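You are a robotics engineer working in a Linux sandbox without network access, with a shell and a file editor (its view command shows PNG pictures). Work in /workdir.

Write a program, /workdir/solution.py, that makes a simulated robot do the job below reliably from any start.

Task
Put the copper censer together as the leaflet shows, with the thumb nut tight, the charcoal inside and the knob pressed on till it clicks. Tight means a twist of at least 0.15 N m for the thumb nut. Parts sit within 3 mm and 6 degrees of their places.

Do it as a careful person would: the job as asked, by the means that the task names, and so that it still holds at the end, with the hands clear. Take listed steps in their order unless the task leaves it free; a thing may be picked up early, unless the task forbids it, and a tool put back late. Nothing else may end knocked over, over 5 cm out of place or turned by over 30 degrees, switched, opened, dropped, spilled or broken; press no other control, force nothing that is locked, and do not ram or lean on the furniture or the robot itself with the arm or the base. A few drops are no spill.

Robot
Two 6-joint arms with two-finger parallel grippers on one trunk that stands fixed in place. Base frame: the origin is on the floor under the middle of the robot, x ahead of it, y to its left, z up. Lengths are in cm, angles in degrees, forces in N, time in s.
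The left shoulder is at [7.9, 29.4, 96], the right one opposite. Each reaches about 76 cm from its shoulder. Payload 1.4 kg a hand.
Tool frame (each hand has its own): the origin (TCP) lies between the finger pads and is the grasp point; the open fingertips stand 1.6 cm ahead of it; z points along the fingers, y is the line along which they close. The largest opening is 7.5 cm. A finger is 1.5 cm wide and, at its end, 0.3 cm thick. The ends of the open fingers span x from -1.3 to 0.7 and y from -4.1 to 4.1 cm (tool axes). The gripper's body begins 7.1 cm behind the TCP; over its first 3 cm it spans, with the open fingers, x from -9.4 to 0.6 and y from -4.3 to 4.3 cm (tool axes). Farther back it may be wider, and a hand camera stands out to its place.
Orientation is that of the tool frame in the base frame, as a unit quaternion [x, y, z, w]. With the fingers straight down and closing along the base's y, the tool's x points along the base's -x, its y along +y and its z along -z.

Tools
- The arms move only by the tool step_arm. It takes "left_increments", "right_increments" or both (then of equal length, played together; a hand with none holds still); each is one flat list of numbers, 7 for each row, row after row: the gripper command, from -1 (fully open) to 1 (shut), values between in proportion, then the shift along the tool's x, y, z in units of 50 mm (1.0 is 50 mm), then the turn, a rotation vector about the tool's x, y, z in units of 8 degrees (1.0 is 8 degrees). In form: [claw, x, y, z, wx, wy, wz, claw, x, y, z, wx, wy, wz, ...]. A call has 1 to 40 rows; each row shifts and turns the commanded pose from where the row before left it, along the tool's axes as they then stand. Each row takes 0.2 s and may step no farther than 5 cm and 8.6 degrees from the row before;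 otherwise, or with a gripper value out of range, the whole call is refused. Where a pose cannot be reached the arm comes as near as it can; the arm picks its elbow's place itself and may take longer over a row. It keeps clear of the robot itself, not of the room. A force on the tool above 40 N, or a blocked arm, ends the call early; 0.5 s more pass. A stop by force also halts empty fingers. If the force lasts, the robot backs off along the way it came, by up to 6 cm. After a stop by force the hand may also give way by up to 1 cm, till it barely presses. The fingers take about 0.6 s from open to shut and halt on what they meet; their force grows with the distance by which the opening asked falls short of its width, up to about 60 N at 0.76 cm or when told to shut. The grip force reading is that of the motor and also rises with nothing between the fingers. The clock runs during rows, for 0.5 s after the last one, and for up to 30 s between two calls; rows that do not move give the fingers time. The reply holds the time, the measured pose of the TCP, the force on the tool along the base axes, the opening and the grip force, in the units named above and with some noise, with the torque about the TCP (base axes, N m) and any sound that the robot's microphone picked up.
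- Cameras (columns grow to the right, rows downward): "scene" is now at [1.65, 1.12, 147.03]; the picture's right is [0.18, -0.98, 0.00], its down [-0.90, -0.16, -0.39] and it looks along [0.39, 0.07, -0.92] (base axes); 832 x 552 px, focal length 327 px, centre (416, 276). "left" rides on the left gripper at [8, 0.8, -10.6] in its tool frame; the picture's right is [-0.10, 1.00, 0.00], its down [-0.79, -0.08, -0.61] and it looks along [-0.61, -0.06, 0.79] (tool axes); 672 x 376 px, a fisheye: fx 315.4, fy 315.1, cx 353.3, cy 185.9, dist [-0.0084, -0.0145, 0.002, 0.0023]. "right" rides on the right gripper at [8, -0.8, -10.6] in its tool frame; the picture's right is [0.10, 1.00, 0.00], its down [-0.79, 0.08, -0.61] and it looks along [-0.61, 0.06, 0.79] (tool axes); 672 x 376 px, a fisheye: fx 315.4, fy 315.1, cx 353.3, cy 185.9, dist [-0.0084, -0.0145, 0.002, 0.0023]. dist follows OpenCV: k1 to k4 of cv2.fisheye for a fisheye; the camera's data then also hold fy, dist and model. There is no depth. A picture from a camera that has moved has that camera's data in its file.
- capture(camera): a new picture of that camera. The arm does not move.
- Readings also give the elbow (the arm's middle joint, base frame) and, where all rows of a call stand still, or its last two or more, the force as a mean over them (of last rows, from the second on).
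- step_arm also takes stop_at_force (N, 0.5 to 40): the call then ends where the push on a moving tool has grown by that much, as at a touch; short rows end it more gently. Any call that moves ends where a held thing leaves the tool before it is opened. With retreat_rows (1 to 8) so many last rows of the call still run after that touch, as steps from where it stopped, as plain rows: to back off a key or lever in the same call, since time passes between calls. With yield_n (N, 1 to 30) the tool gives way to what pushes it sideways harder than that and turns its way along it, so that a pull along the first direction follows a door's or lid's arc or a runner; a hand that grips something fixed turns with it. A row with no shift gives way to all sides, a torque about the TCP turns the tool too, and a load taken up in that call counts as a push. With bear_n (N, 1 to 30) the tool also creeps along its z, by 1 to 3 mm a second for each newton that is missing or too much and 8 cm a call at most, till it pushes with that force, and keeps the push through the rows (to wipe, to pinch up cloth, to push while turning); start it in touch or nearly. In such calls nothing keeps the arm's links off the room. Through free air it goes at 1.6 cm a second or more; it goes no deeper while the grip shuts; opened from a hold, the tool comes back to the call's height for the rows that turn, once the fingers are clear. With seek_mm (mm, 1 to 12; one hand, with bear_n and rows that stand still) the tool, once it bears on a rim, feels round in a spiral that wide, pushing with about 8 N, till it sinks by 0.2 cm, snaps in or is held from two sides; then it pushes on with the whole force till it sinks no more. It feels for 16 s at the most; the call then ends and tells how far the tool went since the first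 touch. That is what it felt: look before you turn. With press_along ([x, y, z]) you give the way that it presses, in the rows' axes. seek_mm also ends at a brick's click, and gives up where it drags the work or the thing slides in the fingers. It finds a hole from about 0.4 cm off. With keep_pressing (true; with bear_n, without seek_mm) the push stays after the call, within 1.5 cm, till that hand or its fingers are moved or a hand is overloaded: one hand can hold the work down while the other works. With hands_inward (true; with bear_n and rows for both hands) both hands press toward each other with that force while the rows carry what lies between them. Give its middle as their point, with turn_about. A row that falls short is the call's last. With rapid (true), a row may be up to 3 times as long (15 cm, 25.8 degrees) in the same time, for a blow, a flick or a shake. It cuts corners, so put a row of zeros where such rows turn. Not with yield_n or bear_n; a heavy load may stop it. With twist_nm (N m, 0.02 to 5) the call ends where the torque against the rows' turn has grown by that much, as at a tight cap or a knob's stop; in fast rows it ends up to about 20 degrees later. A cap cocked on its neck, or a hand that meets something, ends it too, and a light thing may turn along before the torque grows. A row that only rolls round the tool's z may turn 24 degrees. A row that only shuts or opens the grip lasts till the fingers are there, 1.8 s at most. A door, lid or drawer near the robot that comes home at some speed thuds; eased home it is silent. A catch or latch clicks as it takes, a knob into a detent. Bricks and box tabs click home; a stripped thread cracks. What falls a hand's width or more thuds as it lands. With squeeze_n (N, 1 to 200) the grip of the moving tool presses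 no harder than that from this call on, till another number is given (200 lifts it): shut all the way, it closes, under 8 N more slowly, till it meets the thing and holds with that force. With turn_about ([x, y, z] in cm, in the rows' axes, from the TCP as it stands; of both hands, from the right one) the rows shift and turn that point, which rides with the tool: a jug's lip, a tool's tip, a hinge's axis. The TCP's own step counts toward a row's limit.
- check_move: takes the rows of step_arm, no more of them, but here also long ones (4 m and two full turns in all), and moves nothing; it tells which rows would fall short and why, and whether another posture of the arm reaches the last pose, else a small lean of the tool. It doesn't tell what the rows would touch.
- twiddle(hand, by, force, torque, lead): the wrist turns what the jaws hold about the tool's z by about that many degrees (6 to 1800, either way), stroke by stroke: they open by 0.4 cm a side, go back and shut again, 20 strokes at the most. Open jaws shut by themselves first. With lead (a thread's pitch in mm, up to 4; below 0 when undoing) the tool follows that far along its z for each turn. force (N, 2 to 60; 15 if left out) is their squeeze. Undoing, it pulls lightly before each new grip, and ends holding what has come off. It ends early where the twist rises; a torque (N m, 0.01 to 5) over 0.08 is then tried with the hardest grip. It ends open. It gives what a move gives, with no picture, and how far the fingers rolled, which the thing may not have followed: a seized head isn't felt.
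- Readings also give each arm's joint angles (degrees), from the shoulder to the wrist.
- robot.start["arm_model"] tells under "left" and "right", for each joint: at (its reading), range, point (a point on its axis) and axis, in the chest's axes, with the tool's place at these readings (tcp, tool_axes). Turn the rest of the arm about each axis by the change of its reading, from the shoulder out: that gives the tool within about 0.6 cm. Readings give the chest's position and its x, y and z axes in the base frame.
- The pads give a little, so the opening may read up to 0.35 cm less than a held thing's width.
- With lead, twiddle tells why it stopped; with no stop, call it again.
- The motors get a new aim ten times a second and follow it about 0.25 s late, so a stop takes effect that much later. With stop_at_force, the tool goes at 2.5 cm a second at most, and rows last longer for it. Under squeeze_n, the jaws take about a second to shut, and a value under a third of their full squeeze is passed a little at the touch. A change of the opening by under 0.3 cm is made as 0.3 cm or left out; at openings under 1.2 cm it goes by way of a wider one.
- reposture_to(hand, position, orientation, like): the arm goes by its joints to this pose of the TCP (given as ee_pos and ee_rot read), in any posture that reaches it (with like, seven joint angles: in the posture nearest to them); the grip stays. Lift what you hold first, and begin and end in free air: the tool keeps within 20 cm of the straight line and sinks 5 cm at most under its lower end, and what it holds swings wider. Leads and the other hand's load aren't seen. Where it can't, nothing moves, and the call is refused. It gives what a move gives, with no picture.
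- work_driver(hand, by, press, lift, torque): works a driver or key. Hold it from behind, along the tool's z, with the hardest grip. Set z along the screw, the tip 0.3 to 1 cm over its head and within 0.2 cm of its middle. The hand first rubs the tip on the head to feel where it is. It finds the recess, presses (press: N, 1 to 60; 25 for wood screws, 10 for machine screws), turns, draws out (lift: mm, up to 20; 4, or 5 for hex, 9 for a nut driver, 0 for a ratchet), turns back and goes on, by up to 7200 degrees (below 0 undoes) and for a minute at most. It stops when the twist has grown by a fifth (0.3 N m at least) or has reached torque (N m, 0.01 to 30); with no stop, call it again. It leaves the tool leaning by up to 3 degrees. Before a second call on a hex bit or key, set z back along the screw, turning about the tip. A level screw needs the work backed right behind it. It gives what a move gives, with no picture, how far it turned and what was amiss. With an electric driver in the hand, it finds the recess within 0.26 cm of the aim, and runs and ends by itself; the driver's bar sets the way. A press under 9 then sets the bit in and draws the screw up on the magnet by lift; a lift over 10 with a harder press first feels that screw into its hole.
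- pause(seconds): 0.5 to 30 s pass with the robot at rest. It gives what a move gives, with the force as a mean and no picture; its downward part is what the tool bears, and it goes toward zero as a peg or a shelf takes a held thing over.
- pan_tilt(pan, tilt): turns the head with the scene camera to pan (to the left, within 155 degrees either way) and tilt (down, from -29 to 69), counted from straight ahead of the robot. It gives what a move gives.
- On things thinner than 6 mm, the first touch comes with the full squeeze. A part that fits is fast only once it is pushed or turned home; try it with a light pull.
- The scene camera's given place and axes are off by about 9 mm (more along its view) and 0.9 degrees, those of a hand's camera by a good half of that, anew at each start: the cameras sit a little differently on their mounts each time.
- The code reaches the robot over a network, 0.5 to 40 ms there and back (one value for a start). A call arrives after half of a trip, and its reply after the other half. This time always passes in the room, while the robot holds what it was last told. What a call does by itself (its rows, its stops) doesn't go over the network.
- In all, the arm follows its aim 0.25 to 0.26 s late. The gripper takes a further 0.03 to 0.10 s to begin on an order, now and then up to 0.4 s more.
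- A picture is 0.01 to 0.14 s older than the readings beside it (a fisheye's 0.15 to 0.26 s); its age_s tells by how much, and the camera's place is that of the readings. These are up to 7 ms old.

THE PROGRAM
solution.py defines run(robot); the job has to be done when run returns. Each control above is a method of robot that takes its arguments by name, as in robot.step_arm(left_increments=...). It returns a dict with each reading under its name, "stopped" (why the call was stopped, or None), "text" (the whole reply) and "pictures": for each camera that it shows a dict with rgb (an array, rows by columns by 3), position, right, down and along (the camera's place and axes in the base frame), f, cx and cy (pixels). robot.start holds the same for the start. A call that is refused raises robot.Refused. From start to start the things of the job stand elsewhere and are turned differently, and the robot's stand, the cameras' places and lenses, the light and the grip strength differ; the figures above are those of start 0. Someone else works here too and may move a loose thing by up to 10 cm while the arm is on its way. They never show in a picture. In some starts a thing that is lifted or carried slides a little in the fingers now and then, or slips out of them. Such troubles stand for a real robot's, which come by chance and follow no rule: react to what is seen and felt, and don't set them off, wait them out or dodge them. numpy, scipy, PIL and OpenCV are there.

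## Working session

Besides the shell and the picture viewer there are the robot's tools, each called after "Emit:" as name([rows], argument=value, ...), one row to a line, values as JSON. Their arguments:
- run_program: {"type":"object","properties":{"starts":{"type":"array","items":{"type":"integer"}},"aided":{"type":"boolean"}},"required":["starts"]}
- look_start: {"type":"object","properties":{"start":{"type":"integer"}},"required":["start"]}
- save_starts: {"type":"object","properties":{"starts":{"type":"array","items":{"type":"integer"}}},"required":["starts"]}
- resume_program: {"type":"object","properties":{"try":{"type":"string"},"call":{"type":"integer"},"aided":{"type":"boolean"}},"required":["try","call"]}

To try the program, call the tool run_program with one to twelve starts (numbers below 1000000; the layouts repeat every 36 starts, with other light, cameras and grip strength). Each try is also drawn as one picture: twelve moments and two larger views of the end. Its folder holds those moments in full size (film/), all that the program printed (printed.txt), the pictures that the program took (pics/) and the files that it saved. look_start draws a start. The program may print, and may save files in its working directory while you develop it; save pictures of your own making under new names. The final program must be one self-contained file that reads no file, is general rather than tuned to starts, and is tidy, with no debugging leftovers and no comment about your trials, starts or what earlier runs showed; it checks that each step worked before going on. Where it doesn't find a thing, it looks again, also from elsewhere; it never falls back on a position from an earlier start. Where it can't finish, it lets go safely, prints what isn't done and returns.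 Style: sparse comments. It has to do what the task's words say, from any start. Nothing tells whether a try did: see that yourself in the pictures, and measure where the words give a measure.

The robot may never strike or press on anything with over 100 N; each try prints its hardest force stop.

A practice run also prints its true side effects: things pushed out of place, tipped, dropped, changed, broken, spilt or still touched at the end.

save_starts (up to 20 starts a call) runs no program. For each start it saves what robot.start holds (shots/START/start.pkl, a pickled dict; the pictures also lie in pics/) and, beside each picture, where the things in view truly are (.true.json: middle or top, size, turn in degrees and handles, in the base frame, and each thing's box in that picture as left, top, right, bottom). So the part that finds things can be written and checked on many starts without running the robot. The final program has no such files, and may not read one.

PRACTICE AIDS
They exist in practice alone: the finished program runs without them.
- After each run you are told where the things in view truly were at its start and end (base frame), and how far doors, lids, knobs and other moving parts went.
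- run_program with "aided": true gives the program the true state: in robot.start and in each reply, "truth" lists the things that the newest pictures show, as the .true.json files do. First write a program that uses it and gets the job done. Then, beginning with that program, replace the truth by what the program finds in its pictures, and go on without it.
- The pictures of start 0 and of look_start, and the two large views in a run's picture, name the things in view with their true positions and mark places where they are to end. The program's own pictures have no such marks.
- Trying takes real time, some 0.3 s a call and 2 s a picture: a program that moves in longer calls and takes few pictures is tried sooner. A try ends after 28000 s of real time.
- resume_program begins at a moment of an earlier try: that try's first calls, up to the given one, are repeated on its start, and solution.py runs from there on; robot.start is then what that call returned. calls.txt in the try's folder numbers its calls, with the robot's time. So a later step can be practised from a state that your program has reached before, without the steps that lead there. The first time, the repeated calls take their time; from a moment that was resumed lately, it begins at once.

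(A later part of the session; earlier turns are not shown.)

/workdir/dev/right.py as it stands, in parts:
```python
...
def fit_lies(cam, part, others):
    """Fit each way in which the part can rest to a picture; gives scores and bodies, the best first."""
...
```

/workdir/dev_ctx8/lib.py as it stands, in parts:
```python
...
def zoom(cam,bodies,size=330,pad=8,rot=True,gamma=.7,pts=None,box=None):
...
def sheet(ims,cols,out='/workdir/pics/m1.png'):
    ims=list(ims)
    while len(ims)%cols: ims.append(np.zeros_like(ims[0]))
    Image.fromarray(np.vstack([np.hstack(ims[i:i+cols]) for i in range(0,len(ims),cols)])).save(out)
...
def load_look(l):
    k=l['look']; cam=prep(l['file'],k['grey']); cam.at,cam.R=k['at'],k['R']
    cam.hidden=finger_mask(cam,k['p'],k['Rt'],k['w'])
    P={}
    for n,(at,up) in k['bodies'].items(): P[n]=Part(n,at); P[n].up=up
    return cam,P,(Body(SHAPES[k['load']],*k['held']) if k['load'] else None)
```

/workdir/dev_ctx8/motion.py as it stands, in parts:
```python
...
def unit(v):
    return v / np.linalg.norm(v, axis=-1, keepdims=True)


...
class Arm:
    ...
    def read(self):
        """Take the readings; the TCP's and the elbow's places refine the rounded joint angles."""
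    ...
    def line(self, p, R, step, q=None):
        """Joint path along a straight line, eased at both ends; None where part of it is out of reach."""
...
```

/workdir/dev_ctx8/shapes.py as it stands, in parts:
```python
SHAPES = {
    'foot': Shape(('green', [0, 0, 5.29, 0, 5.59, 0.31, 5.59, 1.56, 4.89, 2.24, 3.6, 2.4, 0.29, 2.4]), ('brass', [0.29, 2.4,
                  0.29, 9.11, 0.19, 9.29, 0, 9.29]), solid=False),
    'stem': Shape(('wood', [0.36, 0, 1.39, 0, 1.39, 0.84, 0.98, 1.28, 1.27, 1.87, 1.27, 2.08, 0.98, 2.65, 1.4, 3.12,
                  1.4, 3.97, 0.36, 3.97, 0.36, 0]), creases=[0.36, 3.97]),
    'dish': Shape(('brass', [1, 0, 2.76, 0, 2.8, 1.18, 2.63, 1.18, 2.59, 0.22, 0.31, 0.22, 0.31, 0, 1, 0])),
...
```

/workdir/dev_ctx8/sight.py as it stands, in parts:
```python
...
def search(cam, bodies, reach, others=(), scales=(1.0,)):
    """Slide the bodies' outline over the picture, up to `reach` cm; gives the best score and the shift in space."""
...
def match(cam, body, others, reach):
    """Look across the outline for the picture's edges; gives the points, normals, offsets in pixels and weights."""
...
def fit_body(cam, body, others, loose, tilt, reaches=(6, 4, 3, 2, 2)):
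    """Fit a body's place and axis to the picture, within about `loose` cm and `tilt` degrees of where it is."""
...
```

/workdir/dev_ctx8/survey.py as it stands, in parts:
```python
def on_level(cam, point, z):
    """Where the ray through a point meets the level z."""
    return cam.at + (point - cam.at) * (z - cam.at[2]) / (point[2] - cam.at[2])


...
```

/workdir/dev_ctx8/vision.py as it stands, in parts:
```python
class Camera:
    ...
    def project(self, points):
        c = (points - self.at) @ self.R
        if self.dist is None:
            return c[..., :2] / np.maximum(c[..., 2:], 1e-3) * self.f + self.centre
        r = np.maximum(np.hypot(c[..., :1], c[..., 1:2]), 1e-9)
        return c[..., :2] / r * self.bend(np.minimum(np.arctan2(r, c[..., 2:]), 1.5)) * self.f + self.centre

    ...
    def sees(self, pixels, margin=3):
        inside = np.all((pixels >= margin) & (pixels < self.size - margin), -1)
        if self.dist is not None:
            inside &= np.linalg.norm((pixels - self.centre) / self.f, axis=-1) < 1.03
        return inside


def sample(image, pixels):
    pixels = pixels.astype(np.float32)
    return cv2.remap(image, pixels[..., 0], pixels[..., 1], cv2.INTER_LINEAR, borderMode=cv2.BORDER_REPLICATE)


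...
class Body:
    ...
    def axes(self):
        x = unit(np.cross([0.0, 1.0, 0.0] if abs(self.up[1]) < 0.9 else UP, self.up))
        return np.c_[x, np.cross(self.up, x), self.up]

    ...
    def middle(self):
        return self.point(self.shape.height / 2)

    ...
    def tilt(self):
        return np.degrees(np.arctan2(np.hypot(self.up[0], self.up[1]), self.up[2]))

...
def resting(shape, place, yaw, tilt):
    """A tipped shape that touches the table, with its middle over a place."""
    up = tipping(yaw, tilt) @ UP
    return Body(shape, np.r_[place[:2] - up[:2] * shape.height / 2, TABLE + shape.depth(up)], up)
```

View /workdir/runs/038_start257/film.png

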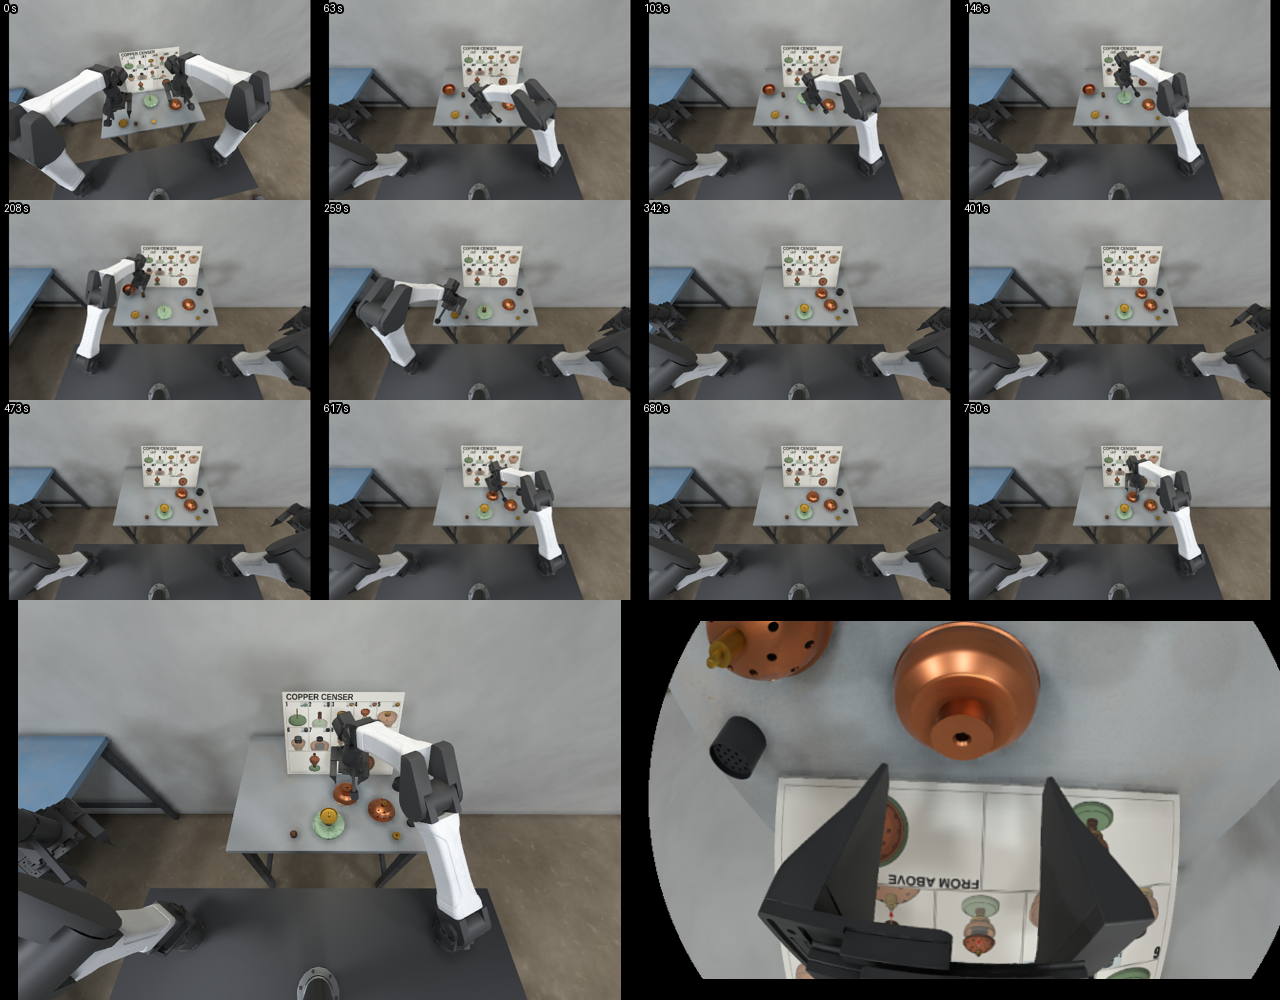

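```bash
cd /workdir && grep -E "LIES|RETRY|PICK|width|hold|held|lower|miss" runs/038_start257/dbg.txt | cut -c1-200; python3 dev/looks.py 038_start257 71,81,95,98,103,112 "" 3 2>&1 | tail -3; cat dev/looks.py dev/bundle.py | head -90
```

```text
20    LIES bowl 0.30:180/-0 0.23:43/-57 0.23:0/-180 0.18:43/-57 0.16:43/96 180
20 RETRY the bowl is not where it was
30    LIES bowl 0.38:180/1 0.23:43/-60 0.22:43/84 0.22:43/-52 0.20:0/-180 180
30 RETRY the bowl is not where it was
40    LIES bowl 0.40:180/8 0.39:43/-80 0.36:43/-64 0.27:43/62 0.21:43/-7 180
40 RETRY the bowl is not where it was
50    LIES bowl 0.38:180/19 0.26:43/63 0.21:0/-180 0.20:43/7 0.20:43/-5 180
50 RETRY the bowl is not where it was
61    LIES bowl 0.41:180/51 0.29:43/-18 0.24:43/112 0.20:43/-177 0.14:43/164 180
61 RETRY the bowl is not where it was
71    LIES bowl 0.40:180/50 0.31:43/90 0.19:43/-32 0.19:43/-177 0.14:43/36 180
71 RETRY the bowl is not where it was
81    LIES bowl 0.46:180/-4 0.27:43/73 0.24:43/-54 0.23:43/82 0.21:43/-58 180
81 PICK bowl (-162, 0, 0, np.float64(20.95433635060218), array([ 54.84, -11.3 ,  74.  ]), 180) right
90    miss [0.21 0.24 0.2 ]
91    miss [ 0.13 -0.02  0.2 ]
92    width 3.33 moved [ 0.13 -0.06  0.22]
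95    hold 0.49 0.8 [-0.09 -0.    0.06] [ 0.74 -0.55 -0.23]
95 LOOK right p [ 56.25 -17.33  81.25] shift [0.33 0.3  0.17] twist [-5.82  0.75 -3.  ] pan[ 1.21 -0.14] lid[0.86 0.01] held bowl at [ 56.52 -17.35  80.3 ] up [-1.77 -0.28] tilt 178.2/179 err [ 1.04 -
98    hold 0.73 0.71 [-0.04 -0.    0.06] [ 0.73  0.   -0.25]
98 LOOK right p [ 54.65 -11.38  82.63] shift [0.34 0.3  0.2 ] twist [-6.04  0.96 -3.26] pan[ 1.   -0.13] held bowl at [ 54.94 -11.29  81.69] up [ 0.74 -0.14] tilt 179.2/179 err [ 0.57 -0.3  -0.09] rel
99    lower [ 0.23 -0.13  0.18]
100    lower [ 0.25 -0.08 -0.07]
103    hold 0.57 0.69 [-0.06 -0.    0.06] [ 1.86 -0.17 -0.66]
103    hold again 0.71 [-0.09  0.    0.09] [ 2.58 -0.28 -0.93]
103 LOOK right p [ 54.86 -11.41  79.79] shift [0.35 0.32 0.19] twist [-6.23  0.93 -3.36] pan[ 0.9  -0.25] held bowl at [ 55.16 -11.32  78.84] up [ 0.83 -0.05] tilt 179.2/180 err [ 0.59 -0.43 -0.14] re
112    LIES bowl 0.51:180/22 0.40:43/79 0.40:43/70 0.36:43/-18 0.24:43/-54 180
112 PICK bowl (-158, 0, 0, np.float64(21.97037609987872), array([ 54.84, -10.3 ,  74.  ]), 180) right
122    miss [0.34 0.09 0.71]
126    miss [ 0.12  0.01 -0.05]
127    width 3.28 moved [ 0.12  0.   -0.07]
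131    hold 0.43 0.7 [-0.18  0.01  0.11] [ 1.48 -0.47 -0.62]
131    hold again 0.7 [-0.19  0.01  0.12] [ 1.72 -0.56 -0.73]
131 LOOK right p [ 54.6  -11.35  81.15] shift [0.46 0.38 0.47] twist [-5.89  0.89 -2.72] pan[ 1.04 -0.19] lid[ 0.93 -0.42] held bowl at [ 55.05 -11.34  80.51] up [-2.01 -0.44] tilt 177.9/179 err [ 0.7
134    hold 0.72 0.73 [-0.01 -0.02  0.01] [ 0.22  0.24 -0.1 ]
134 LOOK right p [ 54.17 -10.63  81.43] shift [0.46 0.38 0.47] twist [-5.89  0.89 -2.72]  held bowl at [ 54.61 -10.44  80.8 ] up [-0.33 -0.31] tilt 179.5/179 err [ 0.59 -0.36 -0.08] rel-foot est [14.3
135    lower [ 0.1  -0.05  0.4 ]
136    lower [ 0.04 -0.1   0.04]
138    hold 0.65 0.7 [-0.03 -0.03  0.02] [ 0.8   0.24 -0.36]
138 LOOK right p [ 54.46 -10.58  79.57] shift [0.46 0.38 0.47] twist [-5.89  0.89 -2.72]  held bowl at [ 54.9  -10.38  78.94] up [ 0.16 -0.16] tilt 179.8/178 err [ 0.61 -0.49 -0.14] rel-foot est [14.6
146    LIES bowl 0.53:180/-8 0.44:43/61 0.35:43/-14 0.27:43/-82 0.26:43/89 179
146 PICK bowl (-162, 0, 0, np.float64(22.384691264465857), array([ 53.84, -10.3 ,  74.  ]), 180) right
155    miss [-0.3  -0.18 -0.36]
159    miss [ 0.01  0.01 -0.08]
160    width 3.25 moved [ 0.03 -0.05 -0.08]
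164    hold 0.74 0.76 [-0.03  0.01  0.02] [ 0.76 -0.07 -0.26]
164 LOOK right p [ 55.28 -10.1   82.38] shift [0.36 0.33 0.22] twist [-6.33  1.02 -2.16] pan[ 1.49 -0.08] lid[ 1.32 -0.27] held bowl at [ 55.6  -10.09  81.75] up [-0.5   0.37] tilt 179.4/179 err [ 1.3
167    hold 0.25 0.67 [-0.   -0.02  0.  ] [-1.87  0.52  0.62]
167    hold again 0.67 [-0.06 -0.02  0.04] [-0.8   0.37  0.27]
167 LOOK right p [ 52.61 -10.84  80.44] shift [0.44 0.36 0.25] twist [-5.86  0.71 -2.69] foot[ 0.44 -0.53] stem[ 0.54 -0.53] dish[ 0.54 -0.53] pan[ 0.83 -0.13] lid[ 0.78 -0.38] held bowl at [ 52.9  -1
168    lower [-0.21 -0.12  0.03]
170    hold 0.66 0.72 [-0. -0. -0.] [ 0.44 -0.09 -0.14]
170 LOOK right p [ 53.34 -10.52  79.63] shift [0.44 0.36 0.25] twist [-5.86  0.71 -2.69]  held bowl at [ 53.63 -10.42  78.99] up [-0.46 -0.15] tilt 179.5/179 err [ 0.71 -0.33 -0.09] rel-foot est [13.2
178    LIES bowl 0.41:180/114 0.38:43/-26 0.37:43/84 0.33:43/-12 0.31:43/107 179
178 RETRY the bowl is not where it was
188    LIES bowl 0.44:180/43 0.24:43/-57 0.24:43/90 0.22:43/-41 0.21:43/172 179
188 RETRY the bowl is not where it was
198    LIES bowl 0.46:180/38 0.33:43/70 0.30:43/64 0.23:43/-73 0.18:43/149 179
198 PICK bowl (-166, 0, 0, np.float64(21.76689042942903), array([ 52.84, -11.3 ,  74.  ]), 180) right
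202 RETRY the bowl is not where it was
212    LIES bowl 0.40:180/-6 0.23:43/-77 0.22:43/65 0.21:43/-69 0.16:43/81 179
212 RETRY the bowl is not where it was
    run=sys.argv[1]; ns=sys.argv[2].split(','); crop=tuple(int(v) for v in sys.argv[3].split(',')) if len(sys.argv)>3 else None
                                                           ~~~^^^
ValueError: invalid literal for int() with base 10: ''
import sys,glob
from PIL import Image, ImageDraw
run=sys.argv[1]; ns=sys.argv[2].split(','); crop=tuple(int(v) for v in sys.argv[3].split(',')) if len(sys.argv)>3 else None
cols=int(sys.argv[4]) if len(sys.argv)>4 else 2; sc=float(sys.argv[5]) if len(sys.argv)>5 else 1
ims=[]
for n in ns:
    im=Image.open(f'/workdir/runs/{run}/look{int(n):03d}.jpg')
    if crop: im=im.crop(crop)
    if sc!=1: im=im.resize((int(im.width*sc),int(im.height*sc)),Image.LANCZOS)
    ImageDraw.Draw(im).text((3,3),n,fill=(255,255,0)); ims.append(im)
w,h=ims[0].size; W=Image.new('RGB',(w*min(cols,len(ims)),h*((len(ims)+cols-1)//cols)))
for k,i in enumerate(ims): W.paste(i,((k%cols)*w,(k//cols)*h))
W.save('/workdir/pics/m1.png')
exec(open('/workdir/dev/lib.py').read())
P=dict(fR=5.6,fb=.05,fh1=1.2,fr2=4.8,fh2=1.9,rr=.29,rH=9.2,rc=.15,rz=.2,
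 sR=1.4,sz1=.8,sn=1.0,sz2=1.3,sb=1.25,sz3=1.85,sz4=2.15,sz5=2.7,sz6=3.2,sH=4.0,sh=.37,sR0=1.4,
 dR0=2.8,dR=2.88,dH=1.2,df=.25,dh=.35,
 bf=1.5,bfz=.4,bn=1.1,b1r=2.8,b1z=1.3,b2r=3.7,b2z=2.1,b3r=4.3,b3z=3.0,b4r=4.7,b4z=4.0,bR=4.85,bH=5.,bi=4.6,bfl=1.7,bh=.33,
 nb=.9,nz=.5,nR=1.31,nH=1.4,nh=.3,nc=.05,
 pR0=2.48,pR=2.48,pH=3.3,pi=2.3,cR=1.65,cH=1.3,cc=.08,
 ls=4.5,lz=.6,lR=4.95,lz2=.8,l0=4.6,l1r=4.4,l1z=1.8,l2r=3.7,l2z=2.9,l3r=2.5,l3z=3.7,l4z=4.1,hr=.85,hz=5.6,tr=.32,tH=6.5,
 k0=.95,kR=1.23,kz1=.4,kz2=1.6,k3r=.5,k3z=2.4,kH=2.5)
if os.path.exists('dev/prof.json'): P.update(json.load(open('dev/prof.json')))
def spec(p):
    globals().update(p)
    return {
 'foot':([('green',[0,0,fR-fb,0,fR,fb,fR,fh1,fr2,fh2,rr,fh2]),('brass',[rr,fh2,rr,rH-rz,rr-rc,rH,0,rH])],[]),
 'stem':([('wood',[sh,0,sR0,0,sR0,sz1,sn,sz2,sb,sz3,sb,sz4,sn,sz5,sR,sz6,sR,sH,sh,sH,sh,0])],[sh,sH]),
 'dish':([('brass',[1,0,dR0,0,dR,dH,dR-.17,dH,dR0-.17,df,dh,df,dh,0,1,0])],[]),
 'bowl':([('copper',[bh,0,bf,0,bf,bfz,bn,.8,bn,1.2,b1r,b1z,b2r,b2z,b3r,b3z,b4r,b4z,bR,bH,bi,bH,b4r-.25,b4z,b3r-.25,b3z,2.8,bfl,bh,bfl,bh,0])],[bi,bH,bh,bfl]),
 'nut':([('brass',[nh,0,nb,0,nb,nz,nR,nz,nR,nH-nc,nR-nc,nH,nh,nH,nh,0])],[nh,nH]),
 'pan':([('black',[0,2.7,pi,2.7,pi,0,pR0,0,pR,pH,pi,pH,pi,2.9,0,2.9])],[]),
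 'disc':([('black',[0,0,cR-cc,0,cR,cc,cR,cH-cc,cR-cc,cH,0,cH])],[]),
 'lid':([('copper',[0,0,ls,0,ls,lz,lR,lz,lR,lz2,l0,lz2,l1r,l1z,l2r,l2z,l3r,l3z,hr,l4z]),('brass',[hr,l4z,hr,hz,tr,hz,tr,tH-.15,tr-.12,tH,0,tH])],[]),
 'knob':([('wood',[0,0,k0,0,kR,kz1,kR,kz2,k3r,k3z,0,kH])],[])}
def build(p): return {k:Shape(*v[0],creases=v[1]) for k,v in spec(p).items()}
V=[o for o in pickle.load(open('dev/cal.pkl','rb')) if o['n']>140 and o['k']>=4]
if 'bias' not in V[0]:
    for o in V: o['bias']=0
names=list(P); NP=len(names); P0=dict(P)
keys={}
for o in V:
    for k,p in o['T'].items(): keys.setdefault((o['run'],k,tuple(p)),len(keys))
cams={c:i for i,c in enumerate(sorted({(o['run'],o['cam']) for o in V}))}
dxy=np.zeros((len(keys),2)); bias=np.zeros(len(cams)); N=NP+2*len(keys)+len(cams)
for it,reach in enumerate(eval(sys.argv[1])):
    SH=build(P); D={k:[] for k in SH}
    for n in names:
        S2=build({**P,n:P[n]+1e-4})
        for k in SH: D[k].append(np.stack([S2[k].a-SH[k].a,S2[k].b-SH[k].b])/1e-4)
    D={k:np.array(v) for k,v in D.items()}
    H=np.zeros((N,N)); g=np.zeros(N); keep=[]; st={k:[0,0,0] for k in SH}
    for o in V:
        cam=prep(o['file'],o['grey']); cam.at,cam.R=o['at'],o['R']; ci=cams[o['run'],o['cam']]
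        B={k:Body(SH[k],p+np.r_[dxy[keys[o['run'],k,tuple(p)]],0]) for k,p in o['T'].items()}
        Js=[];Jc=[];r=[];W=[]
        for k,b in B.items():
            if not cam.sees(cam.project(b.at),-20): continue
            X,nr,off,w=match(cam,b,[x for x in B.values() if x is not b and np.linalg.norm(x.at-b.at)<22],reach)
            if (w>0).sum()<max(8,.5*len(w)): continue
            off=off-bias[ci]
            G=pull(cam,X,nr); w=trust(off,w,reach); d=X-b.at; rz_=np.c_[np.hypot(d[:,0],d[:,1]),d[:,2]]; s=b.shape
            Ln=np.linalg.norm(s.b-s.a,axis=1); t=np.clip(((rz_[:,None]-s.a)*s.run).sum(2)/Ln,0,1)
            i=np.linalg.norm(s.a+t[...,None]*(s.b-s.a)-rz_[:,None],axis=2).argmin(1); t=t[np.arange(len(i)),i]
            dv=D[k][:,0][:,i]*(1-t)[None,:,None]+D[k][:,1][:,i]*t[None,:,None]
            J=np.zeros((len(X),N)); J[:,:NP]=(dv[...,0]*(G[:,:2]*unit(d[:,:2])).sum(1)+dv[...,1]*G[:,2]).T
            j=NP+2*keys[o['run'],k,tuple(o['T'][k])]; J[:,j:j+2]=G[:,:2]; J[:,NP+2*len(keys)+ci]=1
            Js.append(J);Jc.append(-np.c_[G,np.cross(X-cam.at,G)]);r.append(off);W.append(w)
            st[k]=np.add(st[k],[w.sum(),(w*off**2).sum(),len(w)])
        if not Js: continue
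        J,C,r,w=np.vstack(Js),np.vstack(Jc),np.concatenate(r),np.concatenate(W)*4
        A=np.linalg.inv(C.T@(C*w[:,None])+np.diag([1]*3+[100]*3)); Bm=C.T@(J*w[:,None]); gc=C.T@(w*r)
        H+=J.T@(J*w[:,None])-Bm.T@A@Bm; g+=J.T@(w*r)-Bm.T@A@gc; keep.append((o,A,Bm,gc))
    pr=np.r_[np.full(NP,1/.03**2),np.full(2*len(keys),1/.01**2),np.full(len(cams),1/.1**2)]
    x=np.r_[[P[n]-P0[n] for n in names],dxy.ravel(),bias]
    d=np.linalg.solve(H+np.diag(pr),g-pr*x)
    for i,n in enumerate(names): P[n]+=d[i]
    dxy+=d[NP:NP+2*len(keys)].reshape(-1,2); bias+=d[NP+2*len(keys):]
    for o,A,Bm,gc in keep:
        c=A@(gc-Bm@d); o['at']=o['at']+c[:3]; o['R']=turn(c[3:])@o['R']
    print(it,{k:(round(float((v[1]/v[0])**.5),2),round(float(v[0]/v[2]),2)) for k,v in st.items()},flush=True)
print(' '.join(f'{n}={v:.3f}' for n,v in P.items())); print('bias',bias,'dxy',dxy.std())
json.dump(P,open('dev/prof.json','w'))
for o in V: o['Tf']={k:p+np.r_[dxy[keys[o['run'],k,tuple(p)]],0] for k,p in o['T'].items()}
pickle.dump(V,open('dev/cal.pkl','wb'))
SH=build(P); ims=[]
for name in SH:
    C=sorted([o for o in V if name in o['T'] and (lambda c:c.sees(c.project(o['T'][name]),50))(Camera({**shot(o['file']),'position':o['at']}))],key=lambda o:np.linalg.norm(o['at']-o['T'][name])+3*abs(o['at'][2]-74)*0.3)
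    for o in C[:2]:
        cam=prep(o['file'],o['grey']); cam.at,cam.R=o['at'],o['R']
```

```bash
cd /workdir && python3 dev/looks.py 038_start257 95,98,103,134 350,200,1000,752 2 1.5; grep -n bounds runs/037_start257/dbg.txt; sed -n 1,86p dev/lib.py | cut -c1-200
```

```text
35:11 bounds (np.float64(32.96370344648812), array([-34.68,  27.64]), array([ 62.96, -34.43,  13.57])) [-0.54 -0.54  0.  ]
import os, sys, json, glob, pickle
from PIL import Image
for _f in ('motion','vision','shapes','sight','fingers','survey','seats','bench','plan'):
    if os.path.exists(f'/workdir/dev/{_f}.py'): exec(compile(open(f'/workdir/dev/{_f}.py').read(), _f+'.py', 'exec'))
np.set_printoptions(precision=2, suppress=True, linewidth=170)
def shot(f):
    s=json.load(open(f[:-4]+'.json')); s['rgb']=np.array(Image.open(f).convert('RGB')); return s
def truth_of(st):
    th={}
    for c in ['scene','left','right']:
        for t in json.load(open(f'/workdir/shots/{st%36}/pics/000_{c}.true.json'))['things']: th[t['name'].split()[-1]]=t
    return {k:np.r_[t['centre'][:2],74.] for k,t in th.items() if k!='leaflet'}
def zoom(cam,bodies,size=330,pad=8,rot=True,gamma=.7,pts=None,box=None):
    O=[b.outline(cam,[o for o in bodies if o is not b]) for b in bodies]
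    uv=np.vstack([o[1] for o in O]+[np.zeros((0,2))])
    if box is None:
        if not len(uv): return np.zeros((size,size,3),np.uint8)
        c=(uv.min(0)+uv.max(0))/2; h=(uv.max(0)-uv.min(0)).max()/2+pad
    else: c,h=np.array(box[:2]),box[2]
    s=size/2/h*(-1 if rot and cam.dist is not None else 1)
    M=np.array([[s,0,size/2-s*c[0]],[0,s,size/2-s*c[1]]])
    im=(255*(np.clip(cv2.warpAffine(cam.rgb,M,(size,size),flags=cv2.INTER_CUBIC),0,255)/255)**gamma).astype(np.uint8)
    for P,col in ((uv,(0,255,255)),(pts,(255,0,0))):
        if P is not None:
            for p in P@M[:,:2].T+M[:,2]: cv2.circle(im,tuple(int(v*16) for v in p),14,col,-1,cv2.LINE_AA,4)
    return im
def sheet(ims,cols,out='/workdir/pics/m1.png'):
    ims=list(ims)
    while len(ims)%cols: ims.append(np.zeros_like(ims[0]))
    Image.fromarray(np.vstack([np.hstack(ims[i:i+cols]) for i in range(0,len(ims),cols)])).save(out)
def label(im,t): cv2.putText(im,t,(3,13),0,.45,(255,255,0),1,cv2.LINE_AA); return im
def shots(run):
    log=pickle.load(open(f'/workdir/runs/{run}/log.pkl','rb'))
    fs=sorted((f for f in glob.glob(f'/workdir/runs/{run}/pics/*.png') if '/000_' not in f),key=lambda f:int(f.split('/')[-1].split('_')[0]))
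    L=[l for l in log if isinstance(l,dict) and l['control']=='capture']
    assert len(fs)==len(L),(len(fs),len(L))
    for f,l in zip(fs,L):
        l['file']=f; l['cam']=l['args']['camera']
        l['T']={t['name'].split()[-1]:np.r_[t['centre'][:2],t['foot_top_z'][0]] for t in l['reply'].get('truth',[]) if t['name']!='leaflet'}
    return L
CAL=[f'008_start{i}' for i in (3,7,10,17,25,31)]
def prep(f,grey=None):
    cam=Camera(shot(f)); cam.grey=table_colour(cam) if grey is None else grey
    cam.looks=materials(cam,cam.grey); cam.hidden=np.zeros(cam.rgb.shape[:2],np.float32); return cam
def trust(offset, weight, reach): return weight / (1 + (offset / (0.22 * reach)) ** 2) ** 2
def camfit(cam,B,sched=(8,6,4,3,2,2)):
    '''true camera pose from bodies at their true places'''
    for reach in sched:
        H=np.diag([1/9]*3+[1/.1**2]*3); g=np.zeros(6); n=0;ss=0
        for b in B:
            X,nr,off,w,_=match(cam,b,[o for o in B if o is not b],reach)
            if len(X)<5: continue
            G=pull(cam,X,nr); J=-np.c_[G,np.cross(X-cam.at,G)]; w=trust(off,w,reach)
            H+=J.T@(J*w[:,None]); g+=J.T@(w*off); n+=w.sum(); ss+=(w*off**2).sum()
        d=np.linalg.solve(H,g); cam.at=cam.at+d[:3]; cam.R=turn(d[3:])@cam.R
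    return n,(ss/max(n,1))**.5,np.sqrt(np.diag(np.linalg.inv(H)))*.5
def camstart(cam,B):
    P=[];U=[];W=[]
    for b in B:
        m=b.point(b.shape.height/2); far=np.linalg.norm(m-cam.at)
        if not cam.sees(cam.project(m),10): continue
        sc,nb=search(cam,b,.6+.1*far,scales=(.93,1,1.07))
        if sc>.5: P.append(m);U.append(cam.project(nb.point(b.shape.height/2)));W.append(sc)
    if not P: return 0
    from scipy.optimize import least_squares
    at,R=cam.at.copy(),cam.R.copy(); P=np.array(P);U=np.array(U)
    def f(x):
        cam.at=at+x[:3]; cam.R=turn(x[3:])@R
        return np.r_[(cam.project(P)-U).ravel()/2,x[:3]/1.0,x[3:]/.06]
    f(least_squares(f,np.zeros(6),loss='soft_l1').x); return len(P)
def dbg(*a): pass
def dbg_look(*a): pass
def replay(run):
    """logged looks of a run: (entry, cam, standing parts, held body, truth)"""
    log=pickle.load(open(f'/workdir/runs/{run}/log.pkl','rb'))
    fs=sorted((f for f in glob.glob(f'/workdir/runs/{run}/pics/*.png') if '/000_' not in f),key=lambda f:int(f.split('/')[-1].split('_')[0]))
    L=[l for l in log if l and l['control']=='capture']
    assert len(fs)==len(L),(len(fs),len(L))
    for f,l in zip(fs,L): l['file']=f; l['T']={t['name'].split()[-1]:t for t in l['reply'].get('truth',[])}
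    return L
def load_look(l):
    k=l['look']; cam=prep(l['file'],k['grey']); cam.at,cam.R=k['at'],k['R']
    cam.hidden=finger_mask(cam,k['p'],k['Rt'],k['w'])
    P={}
    for n,(at,up) in k['bodies'].items(): P[n]=Part(n,at); P[n].up=up
    return cam,P,(Body(SHAPES[k['load']],*k['held']) if k['load'] else None)
```

View /workdir/pics/m1.png

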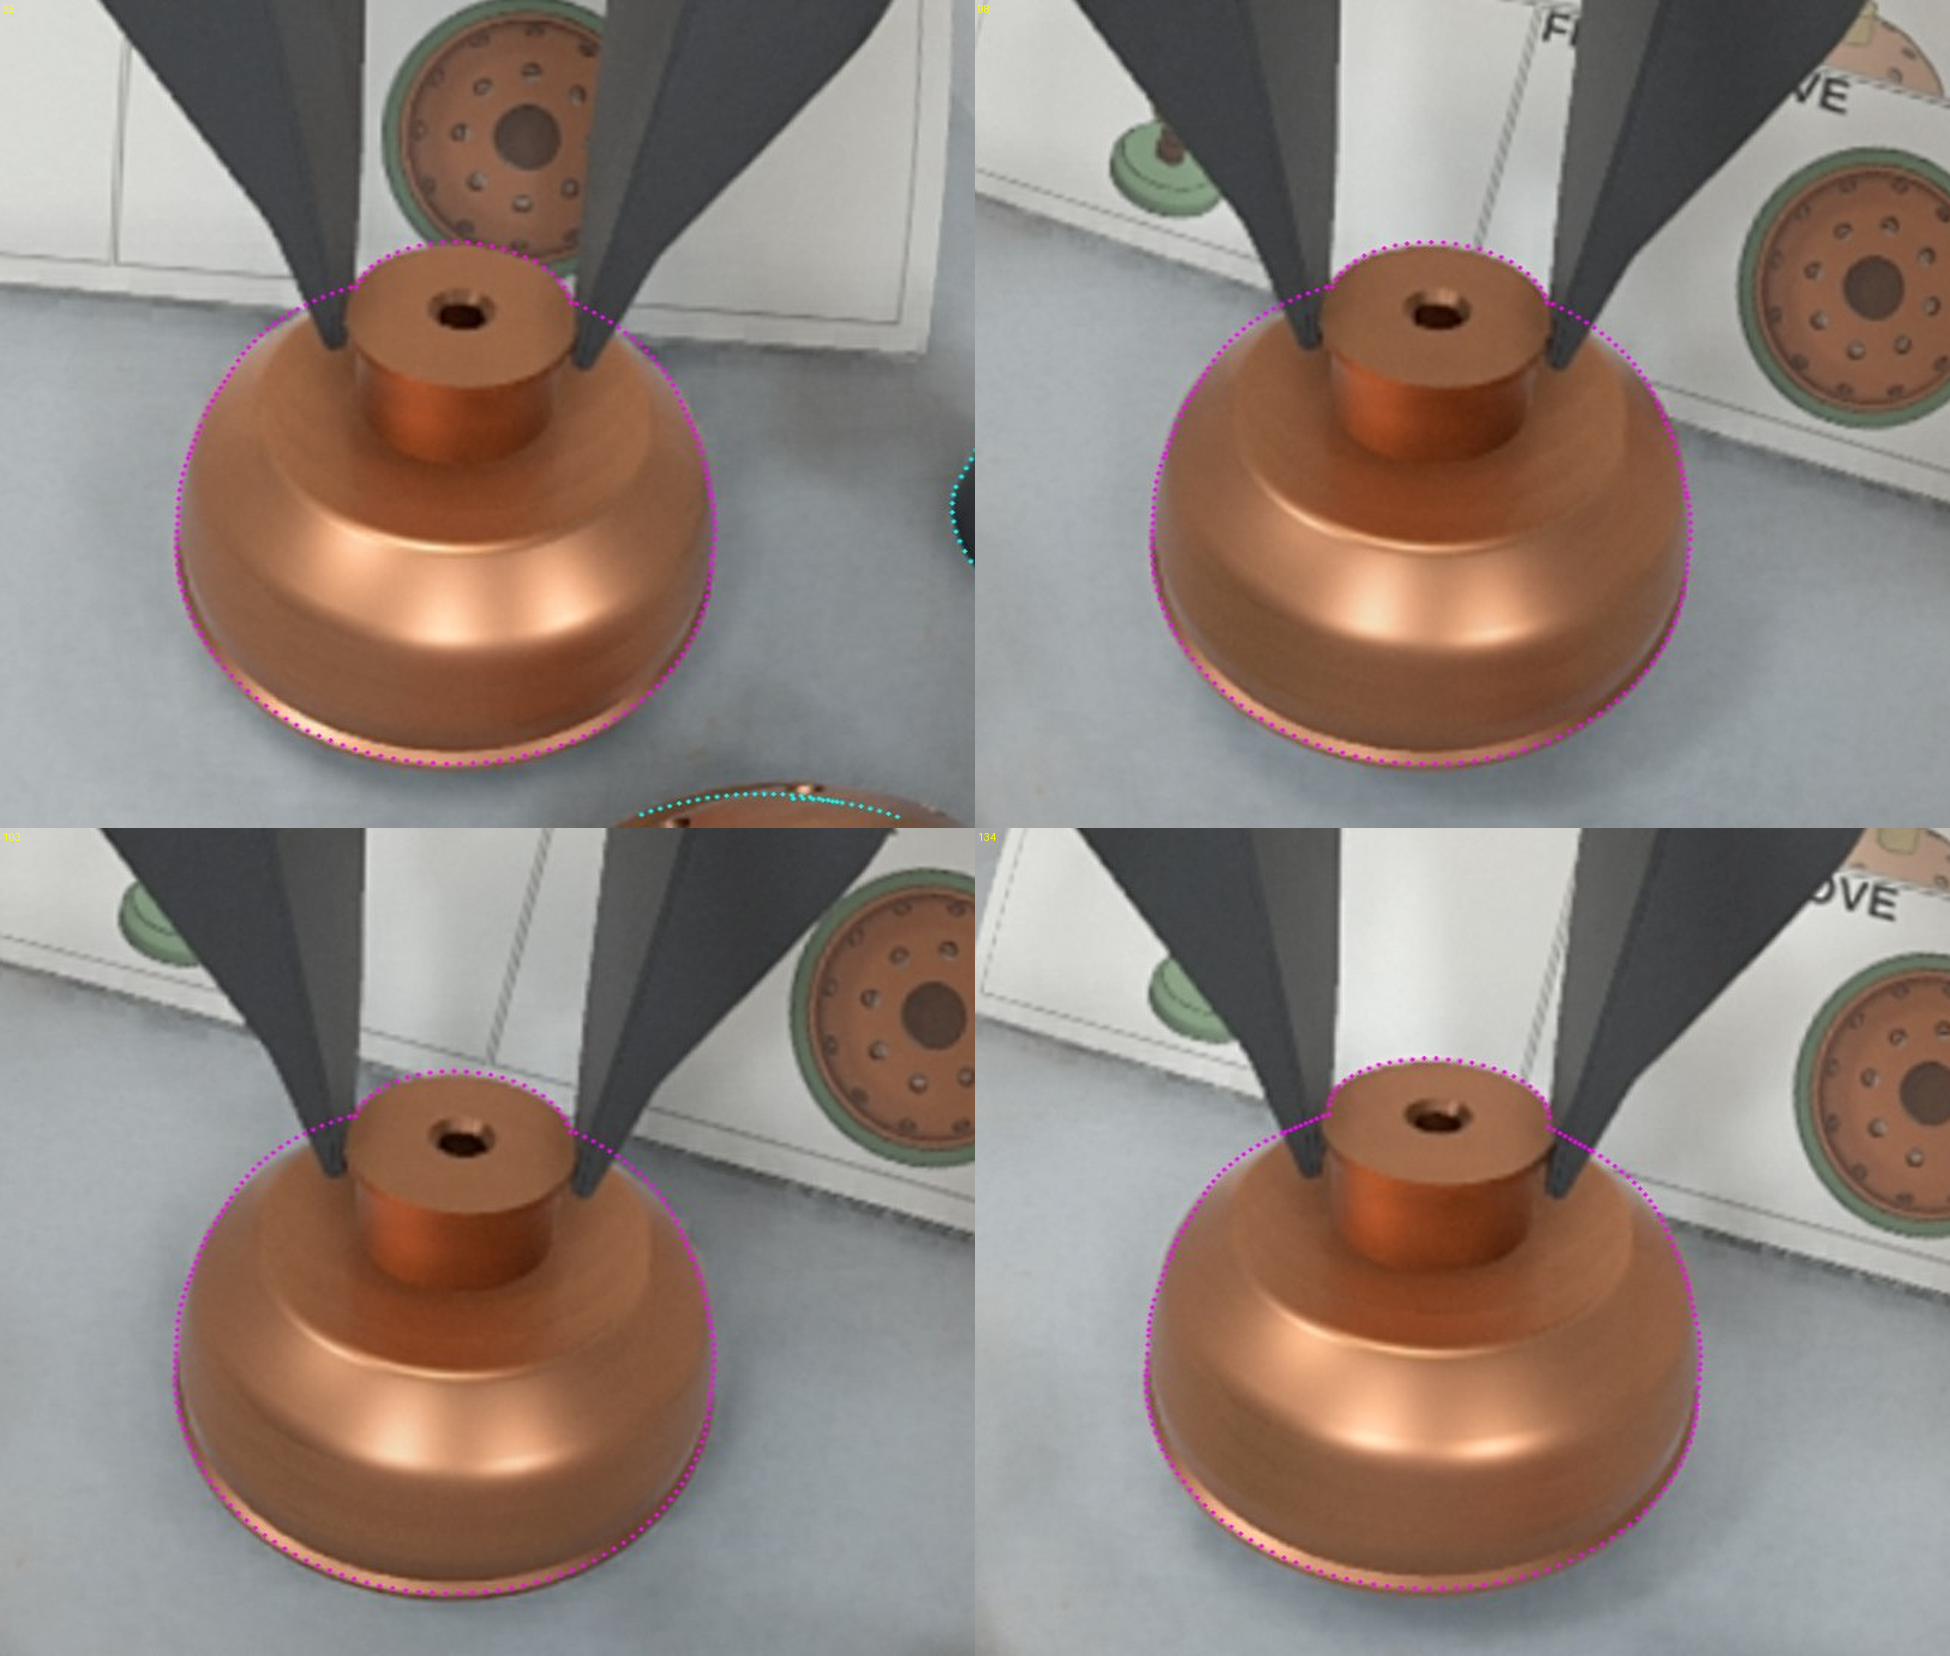

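```bash
cd /workdir && cat > dev/t32.py <<'EOF'
exec(open('/workdir/dev/lib.py').read())
for _f in ('hands','right'): exec(compile(open(f'/workdir/dev/{_f}.py').read(), _f+'.py', 'exec'))
log=pickle.load(open('runs/038_start257/log.pkl','rb'))
fs=sorted((f for f in glob.glob('runs/038_start257/pics/*.png') if '/000_' not in f),key=lambda f:int(f.split('/')[-1].split('_')[0]))
L=[l for l in log if l and l['control']=='capture']; print(len(fs),len(L))
for f,l in zip(fs[-len(L):],L): l['file']=f
ims=[]
for l in L:
    if l['n'] in (20,40,61,81,112,178):
        cam,P,h=load_look(l); b=P['bowl']; fits=fit_lies(cam,b,[p for p in P.values() if p is not b])
        print(l['n'],[(round(s,2),round(x.tilt())) for s,x in fits[:3]])
        x=[x for s,x in fits if x.tilt()>170][0]
        x,sh=fit_body(cam,x,[p for p in P.values() if p is not b],.5,1,(8,6,4,3,2,2))
        X,n,o,w,c=match(cam,x,[p for p in P.values() if p is not b],2); print(sh,x.at)
        ims.append(zoom(cam,[x],640,pts=cam.project(X[(w<.05)|(abs(o)>1)])))
sheet(ims,3)
EOF
python3 dev/t32.py
```

```text
46 45
20 [(np.float64(0.3), 180), (np.float64(0.23), 43), (np.float64(0.23), 0)]
0.5 [ 57.22 -16.92  79.11]
40 [(np.float64(0.4), 180), (np.float64(0.39), 43), (np.float64(0.36), 43)]
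0.6166666666666667 [ 56.97 -16.95  79.08]
61 [(np.float64(0.41), 180), (np.float64(0.29), 43), (np.float64(0.24), 43)]
0.5661375661375662 [ 56.85 -17.11  79.07]
81 [(np.float64(0.46), 180), (np.float64(0.27), 43), (np.float64(0.24), 43)]
0.5934065934065934 [ 57.14 -17.02  79.06]
112 [(np.float64(0.51), 180), (np.float64(0.4), 43), (np.float64(0.4), 43)]
0.7081081081081081 [ 55.72 -11.24  78.94]
178 [(np.float64(0.41), 180), (np.float64(0.38), 43), (np.float64(0.37), 43)]
0.6309523809523809 [ 53.65 -10.64  78.9 ]
```

View /workdir/pics/m1.png

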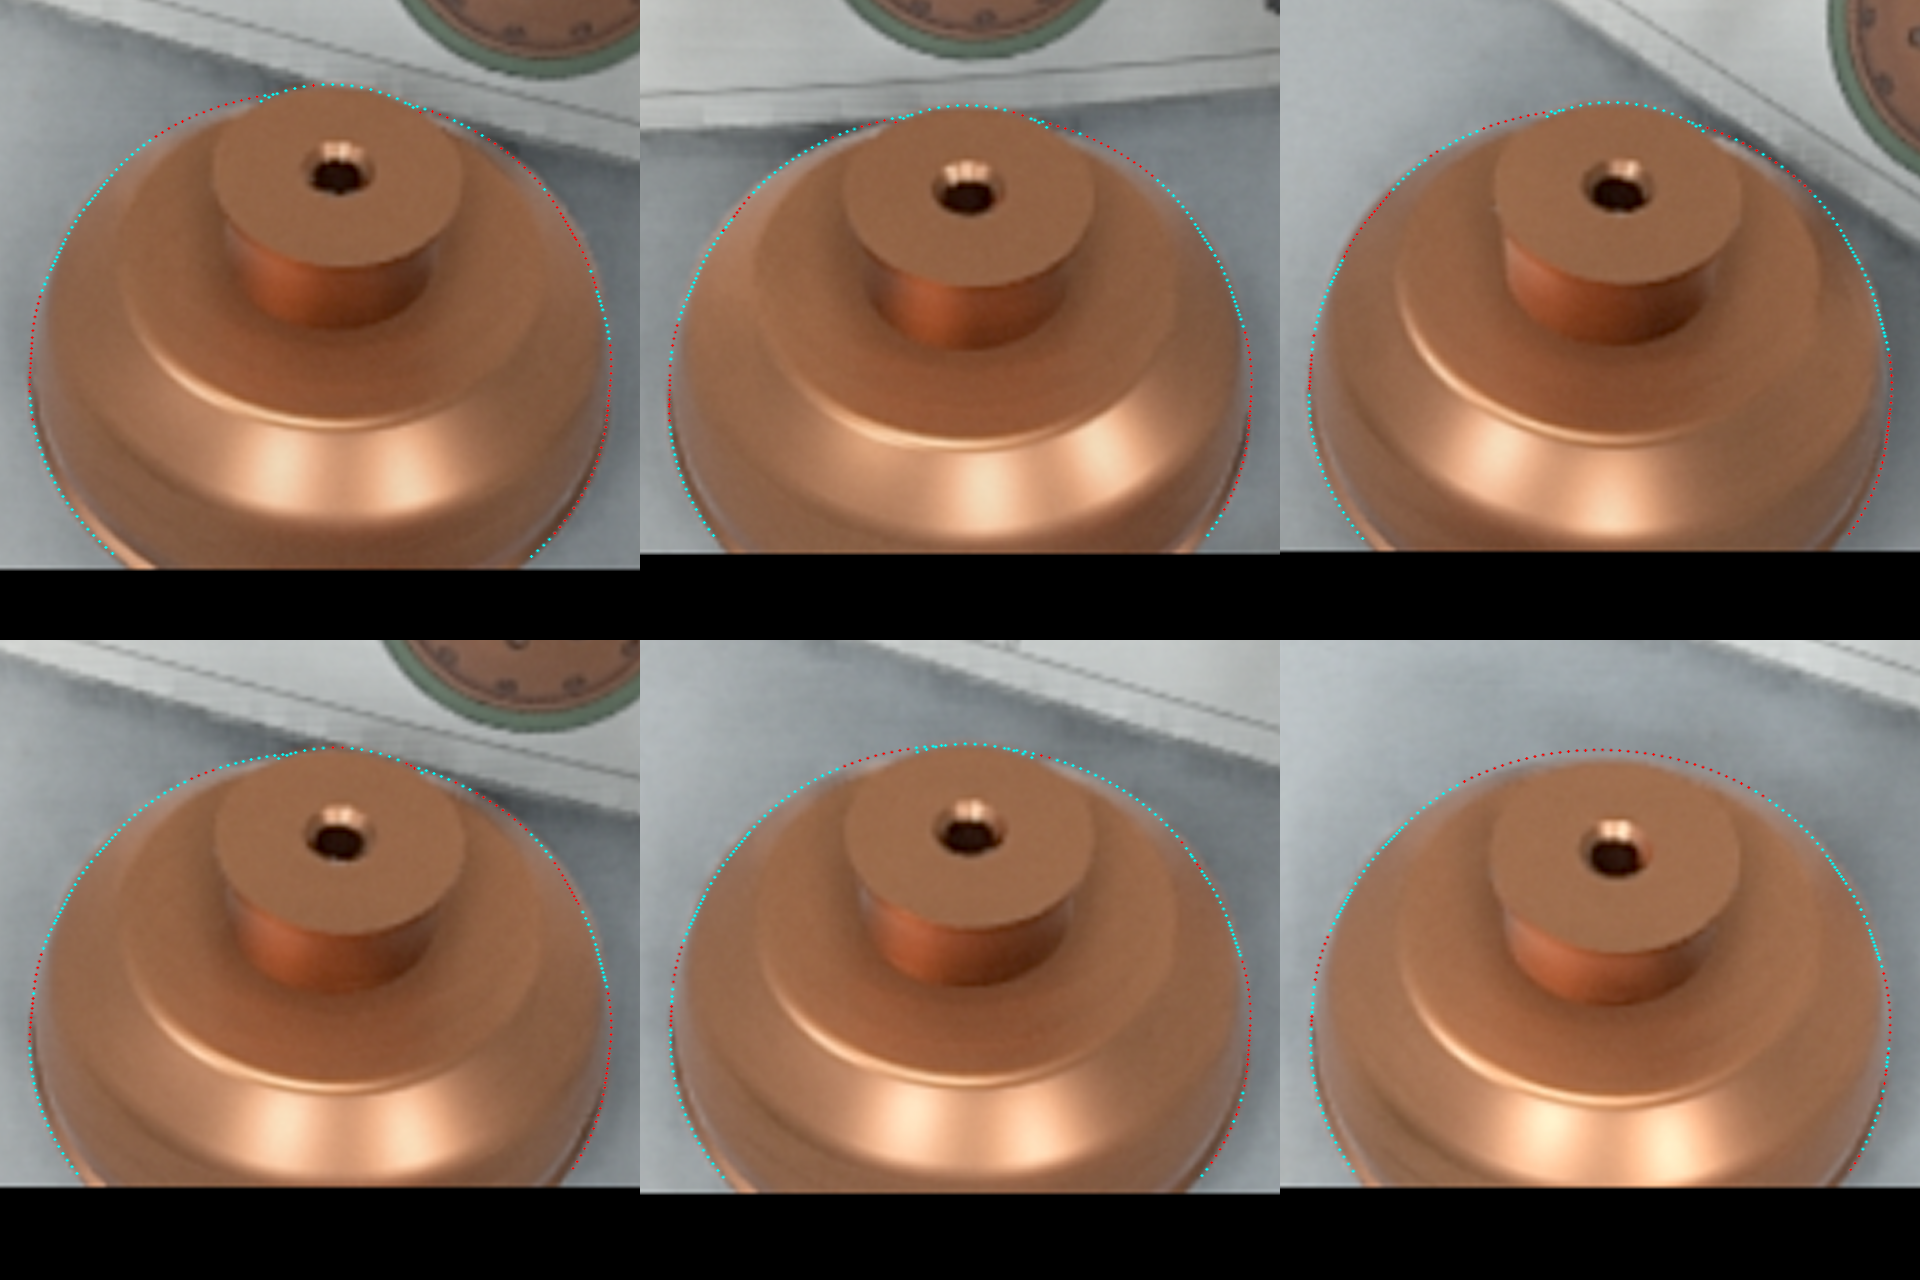

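```bash
cd /workdir && cat > dev/t33.py <<'EOF'
exec(open('/workdir/dev/t32.py').read().split("ims=[]")[0])
rs=np.arange(0.8,5.2,.025); zs=np.arange(-.3,5.3,.025); acc=np.zeros((len(zs),len(rs))); cnt=acc.copy()
for l in L:
    if 'look' not in l or l['n']<20 or l['n']>190: continue
    cam,P,h=load_look(l); b=h or P.get('bowl'); O=[p for p in P.values() if p is not b]
    if b is None: continue
    if h is None:
        b=resting(b.shape,b.middle(),0,180); sc,sh=search(cam,[b],3,O); b=resting(b.shape,on_level(cam,b.middle()+sh,b.middle()[2]),0,180)
    for _ in range(3): b,sh=fit_body(cam,b,O,(.5,.5,.3),1,(8,6,4,3,2,2))
    if sh<.6: continue
    print(l['n'],round(sh,2),end='; ')
    g=np.log(cv2.GaussianBlur(cam.rgb,(0,0),.6)+12)
    toward=unit(((cam.at-b.at)@b.axes())[:2]); a0=np.arctan2(toward[1],toward[0])
    for a in np.radians(np.arange(-110,111,5)):
        e=b.axes()@[np.cos(a+a0),np.sin(a+a0),0]; t=np.cross(b.up,e)
        X=b.at+rs[None,:,None]*e+zs[:,None,None]*b.up
        uv=cam.project(X); d=unit(cam.project(X+.01*t)-uv); n=d[...,::-1]*[1,-1]
        s=np.linalg.norm(sample(g,uv+.8*n)-sample(g,uv-.8*n),axis=2); ok=cam.sees(uv)&(sample(cam.hidden,uv)<.5)
        acc+=np.tanh(6*s)*ok; cnt+=ok
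m=acc/np.maximum(cnt,1); im=cv2.applyColorMap((255*m/m.max()).astype(np.uint8),cv2.COLORMAP_JET); im=cv2.resize(im,None,fx=5,fy=5)
px=lambda r,z:(int((r-.8)*200+2),int((z+.3)*200+2))
for a,b in zip(SHAPES['bowl'].a,SHAPES['bowl'].b): cv2.line(im,px(*a),px(*b),(255,255,255),1)
for r in range(1,6): cv2.line(im,px(r,-.3),px(r,5.3),(0,0,0),1)
for z in range(0,6): cv2.line(im,px(.8,z),px(5.2,z),(0,0,0),1)
cv2.imwrite('pics/m1.png',im)
from scipy.ndimage import maximum_filter
print()
for i,j in np.argwhere((m==maximum_filter(m,15))&(m>.3)): print(round(rs[j],2),round(zs[i],2),round(m[i,j],2))
EOF
python3 dev/t33.py
```

```text
46 45
40 0.61; 84 0.78; 87 0.75; 90 0.66; 95 0.83; 98 0.72; 103 0.71; 112 0.67; 115 0.65; 119 0.62; 122 0.7; 131 0.74; 134 0.73; 138 0.7; 146 0.68; 152 0.7; 155 0.69; 164 0.75; 167 0.67; 170 0.73; 178 0.62; 188 0.61; 
0.8 -0.17 0.38
1.73 0.2 0.81
2.43 0.5 0.37
2.53 0.75 0.37
3.13 1.8 0.6
1.53 1.85 0.75
2.75 2.3 0.44
4.23 2.7 0.71
2.5 2.73 0.43
1.8 3.63 0.47
3.53 3.8 0.43
1.18 4.35 0.39
0.8 4.8 0.4
4.88 4.88 0.87
2.8 5.0 0.45
```

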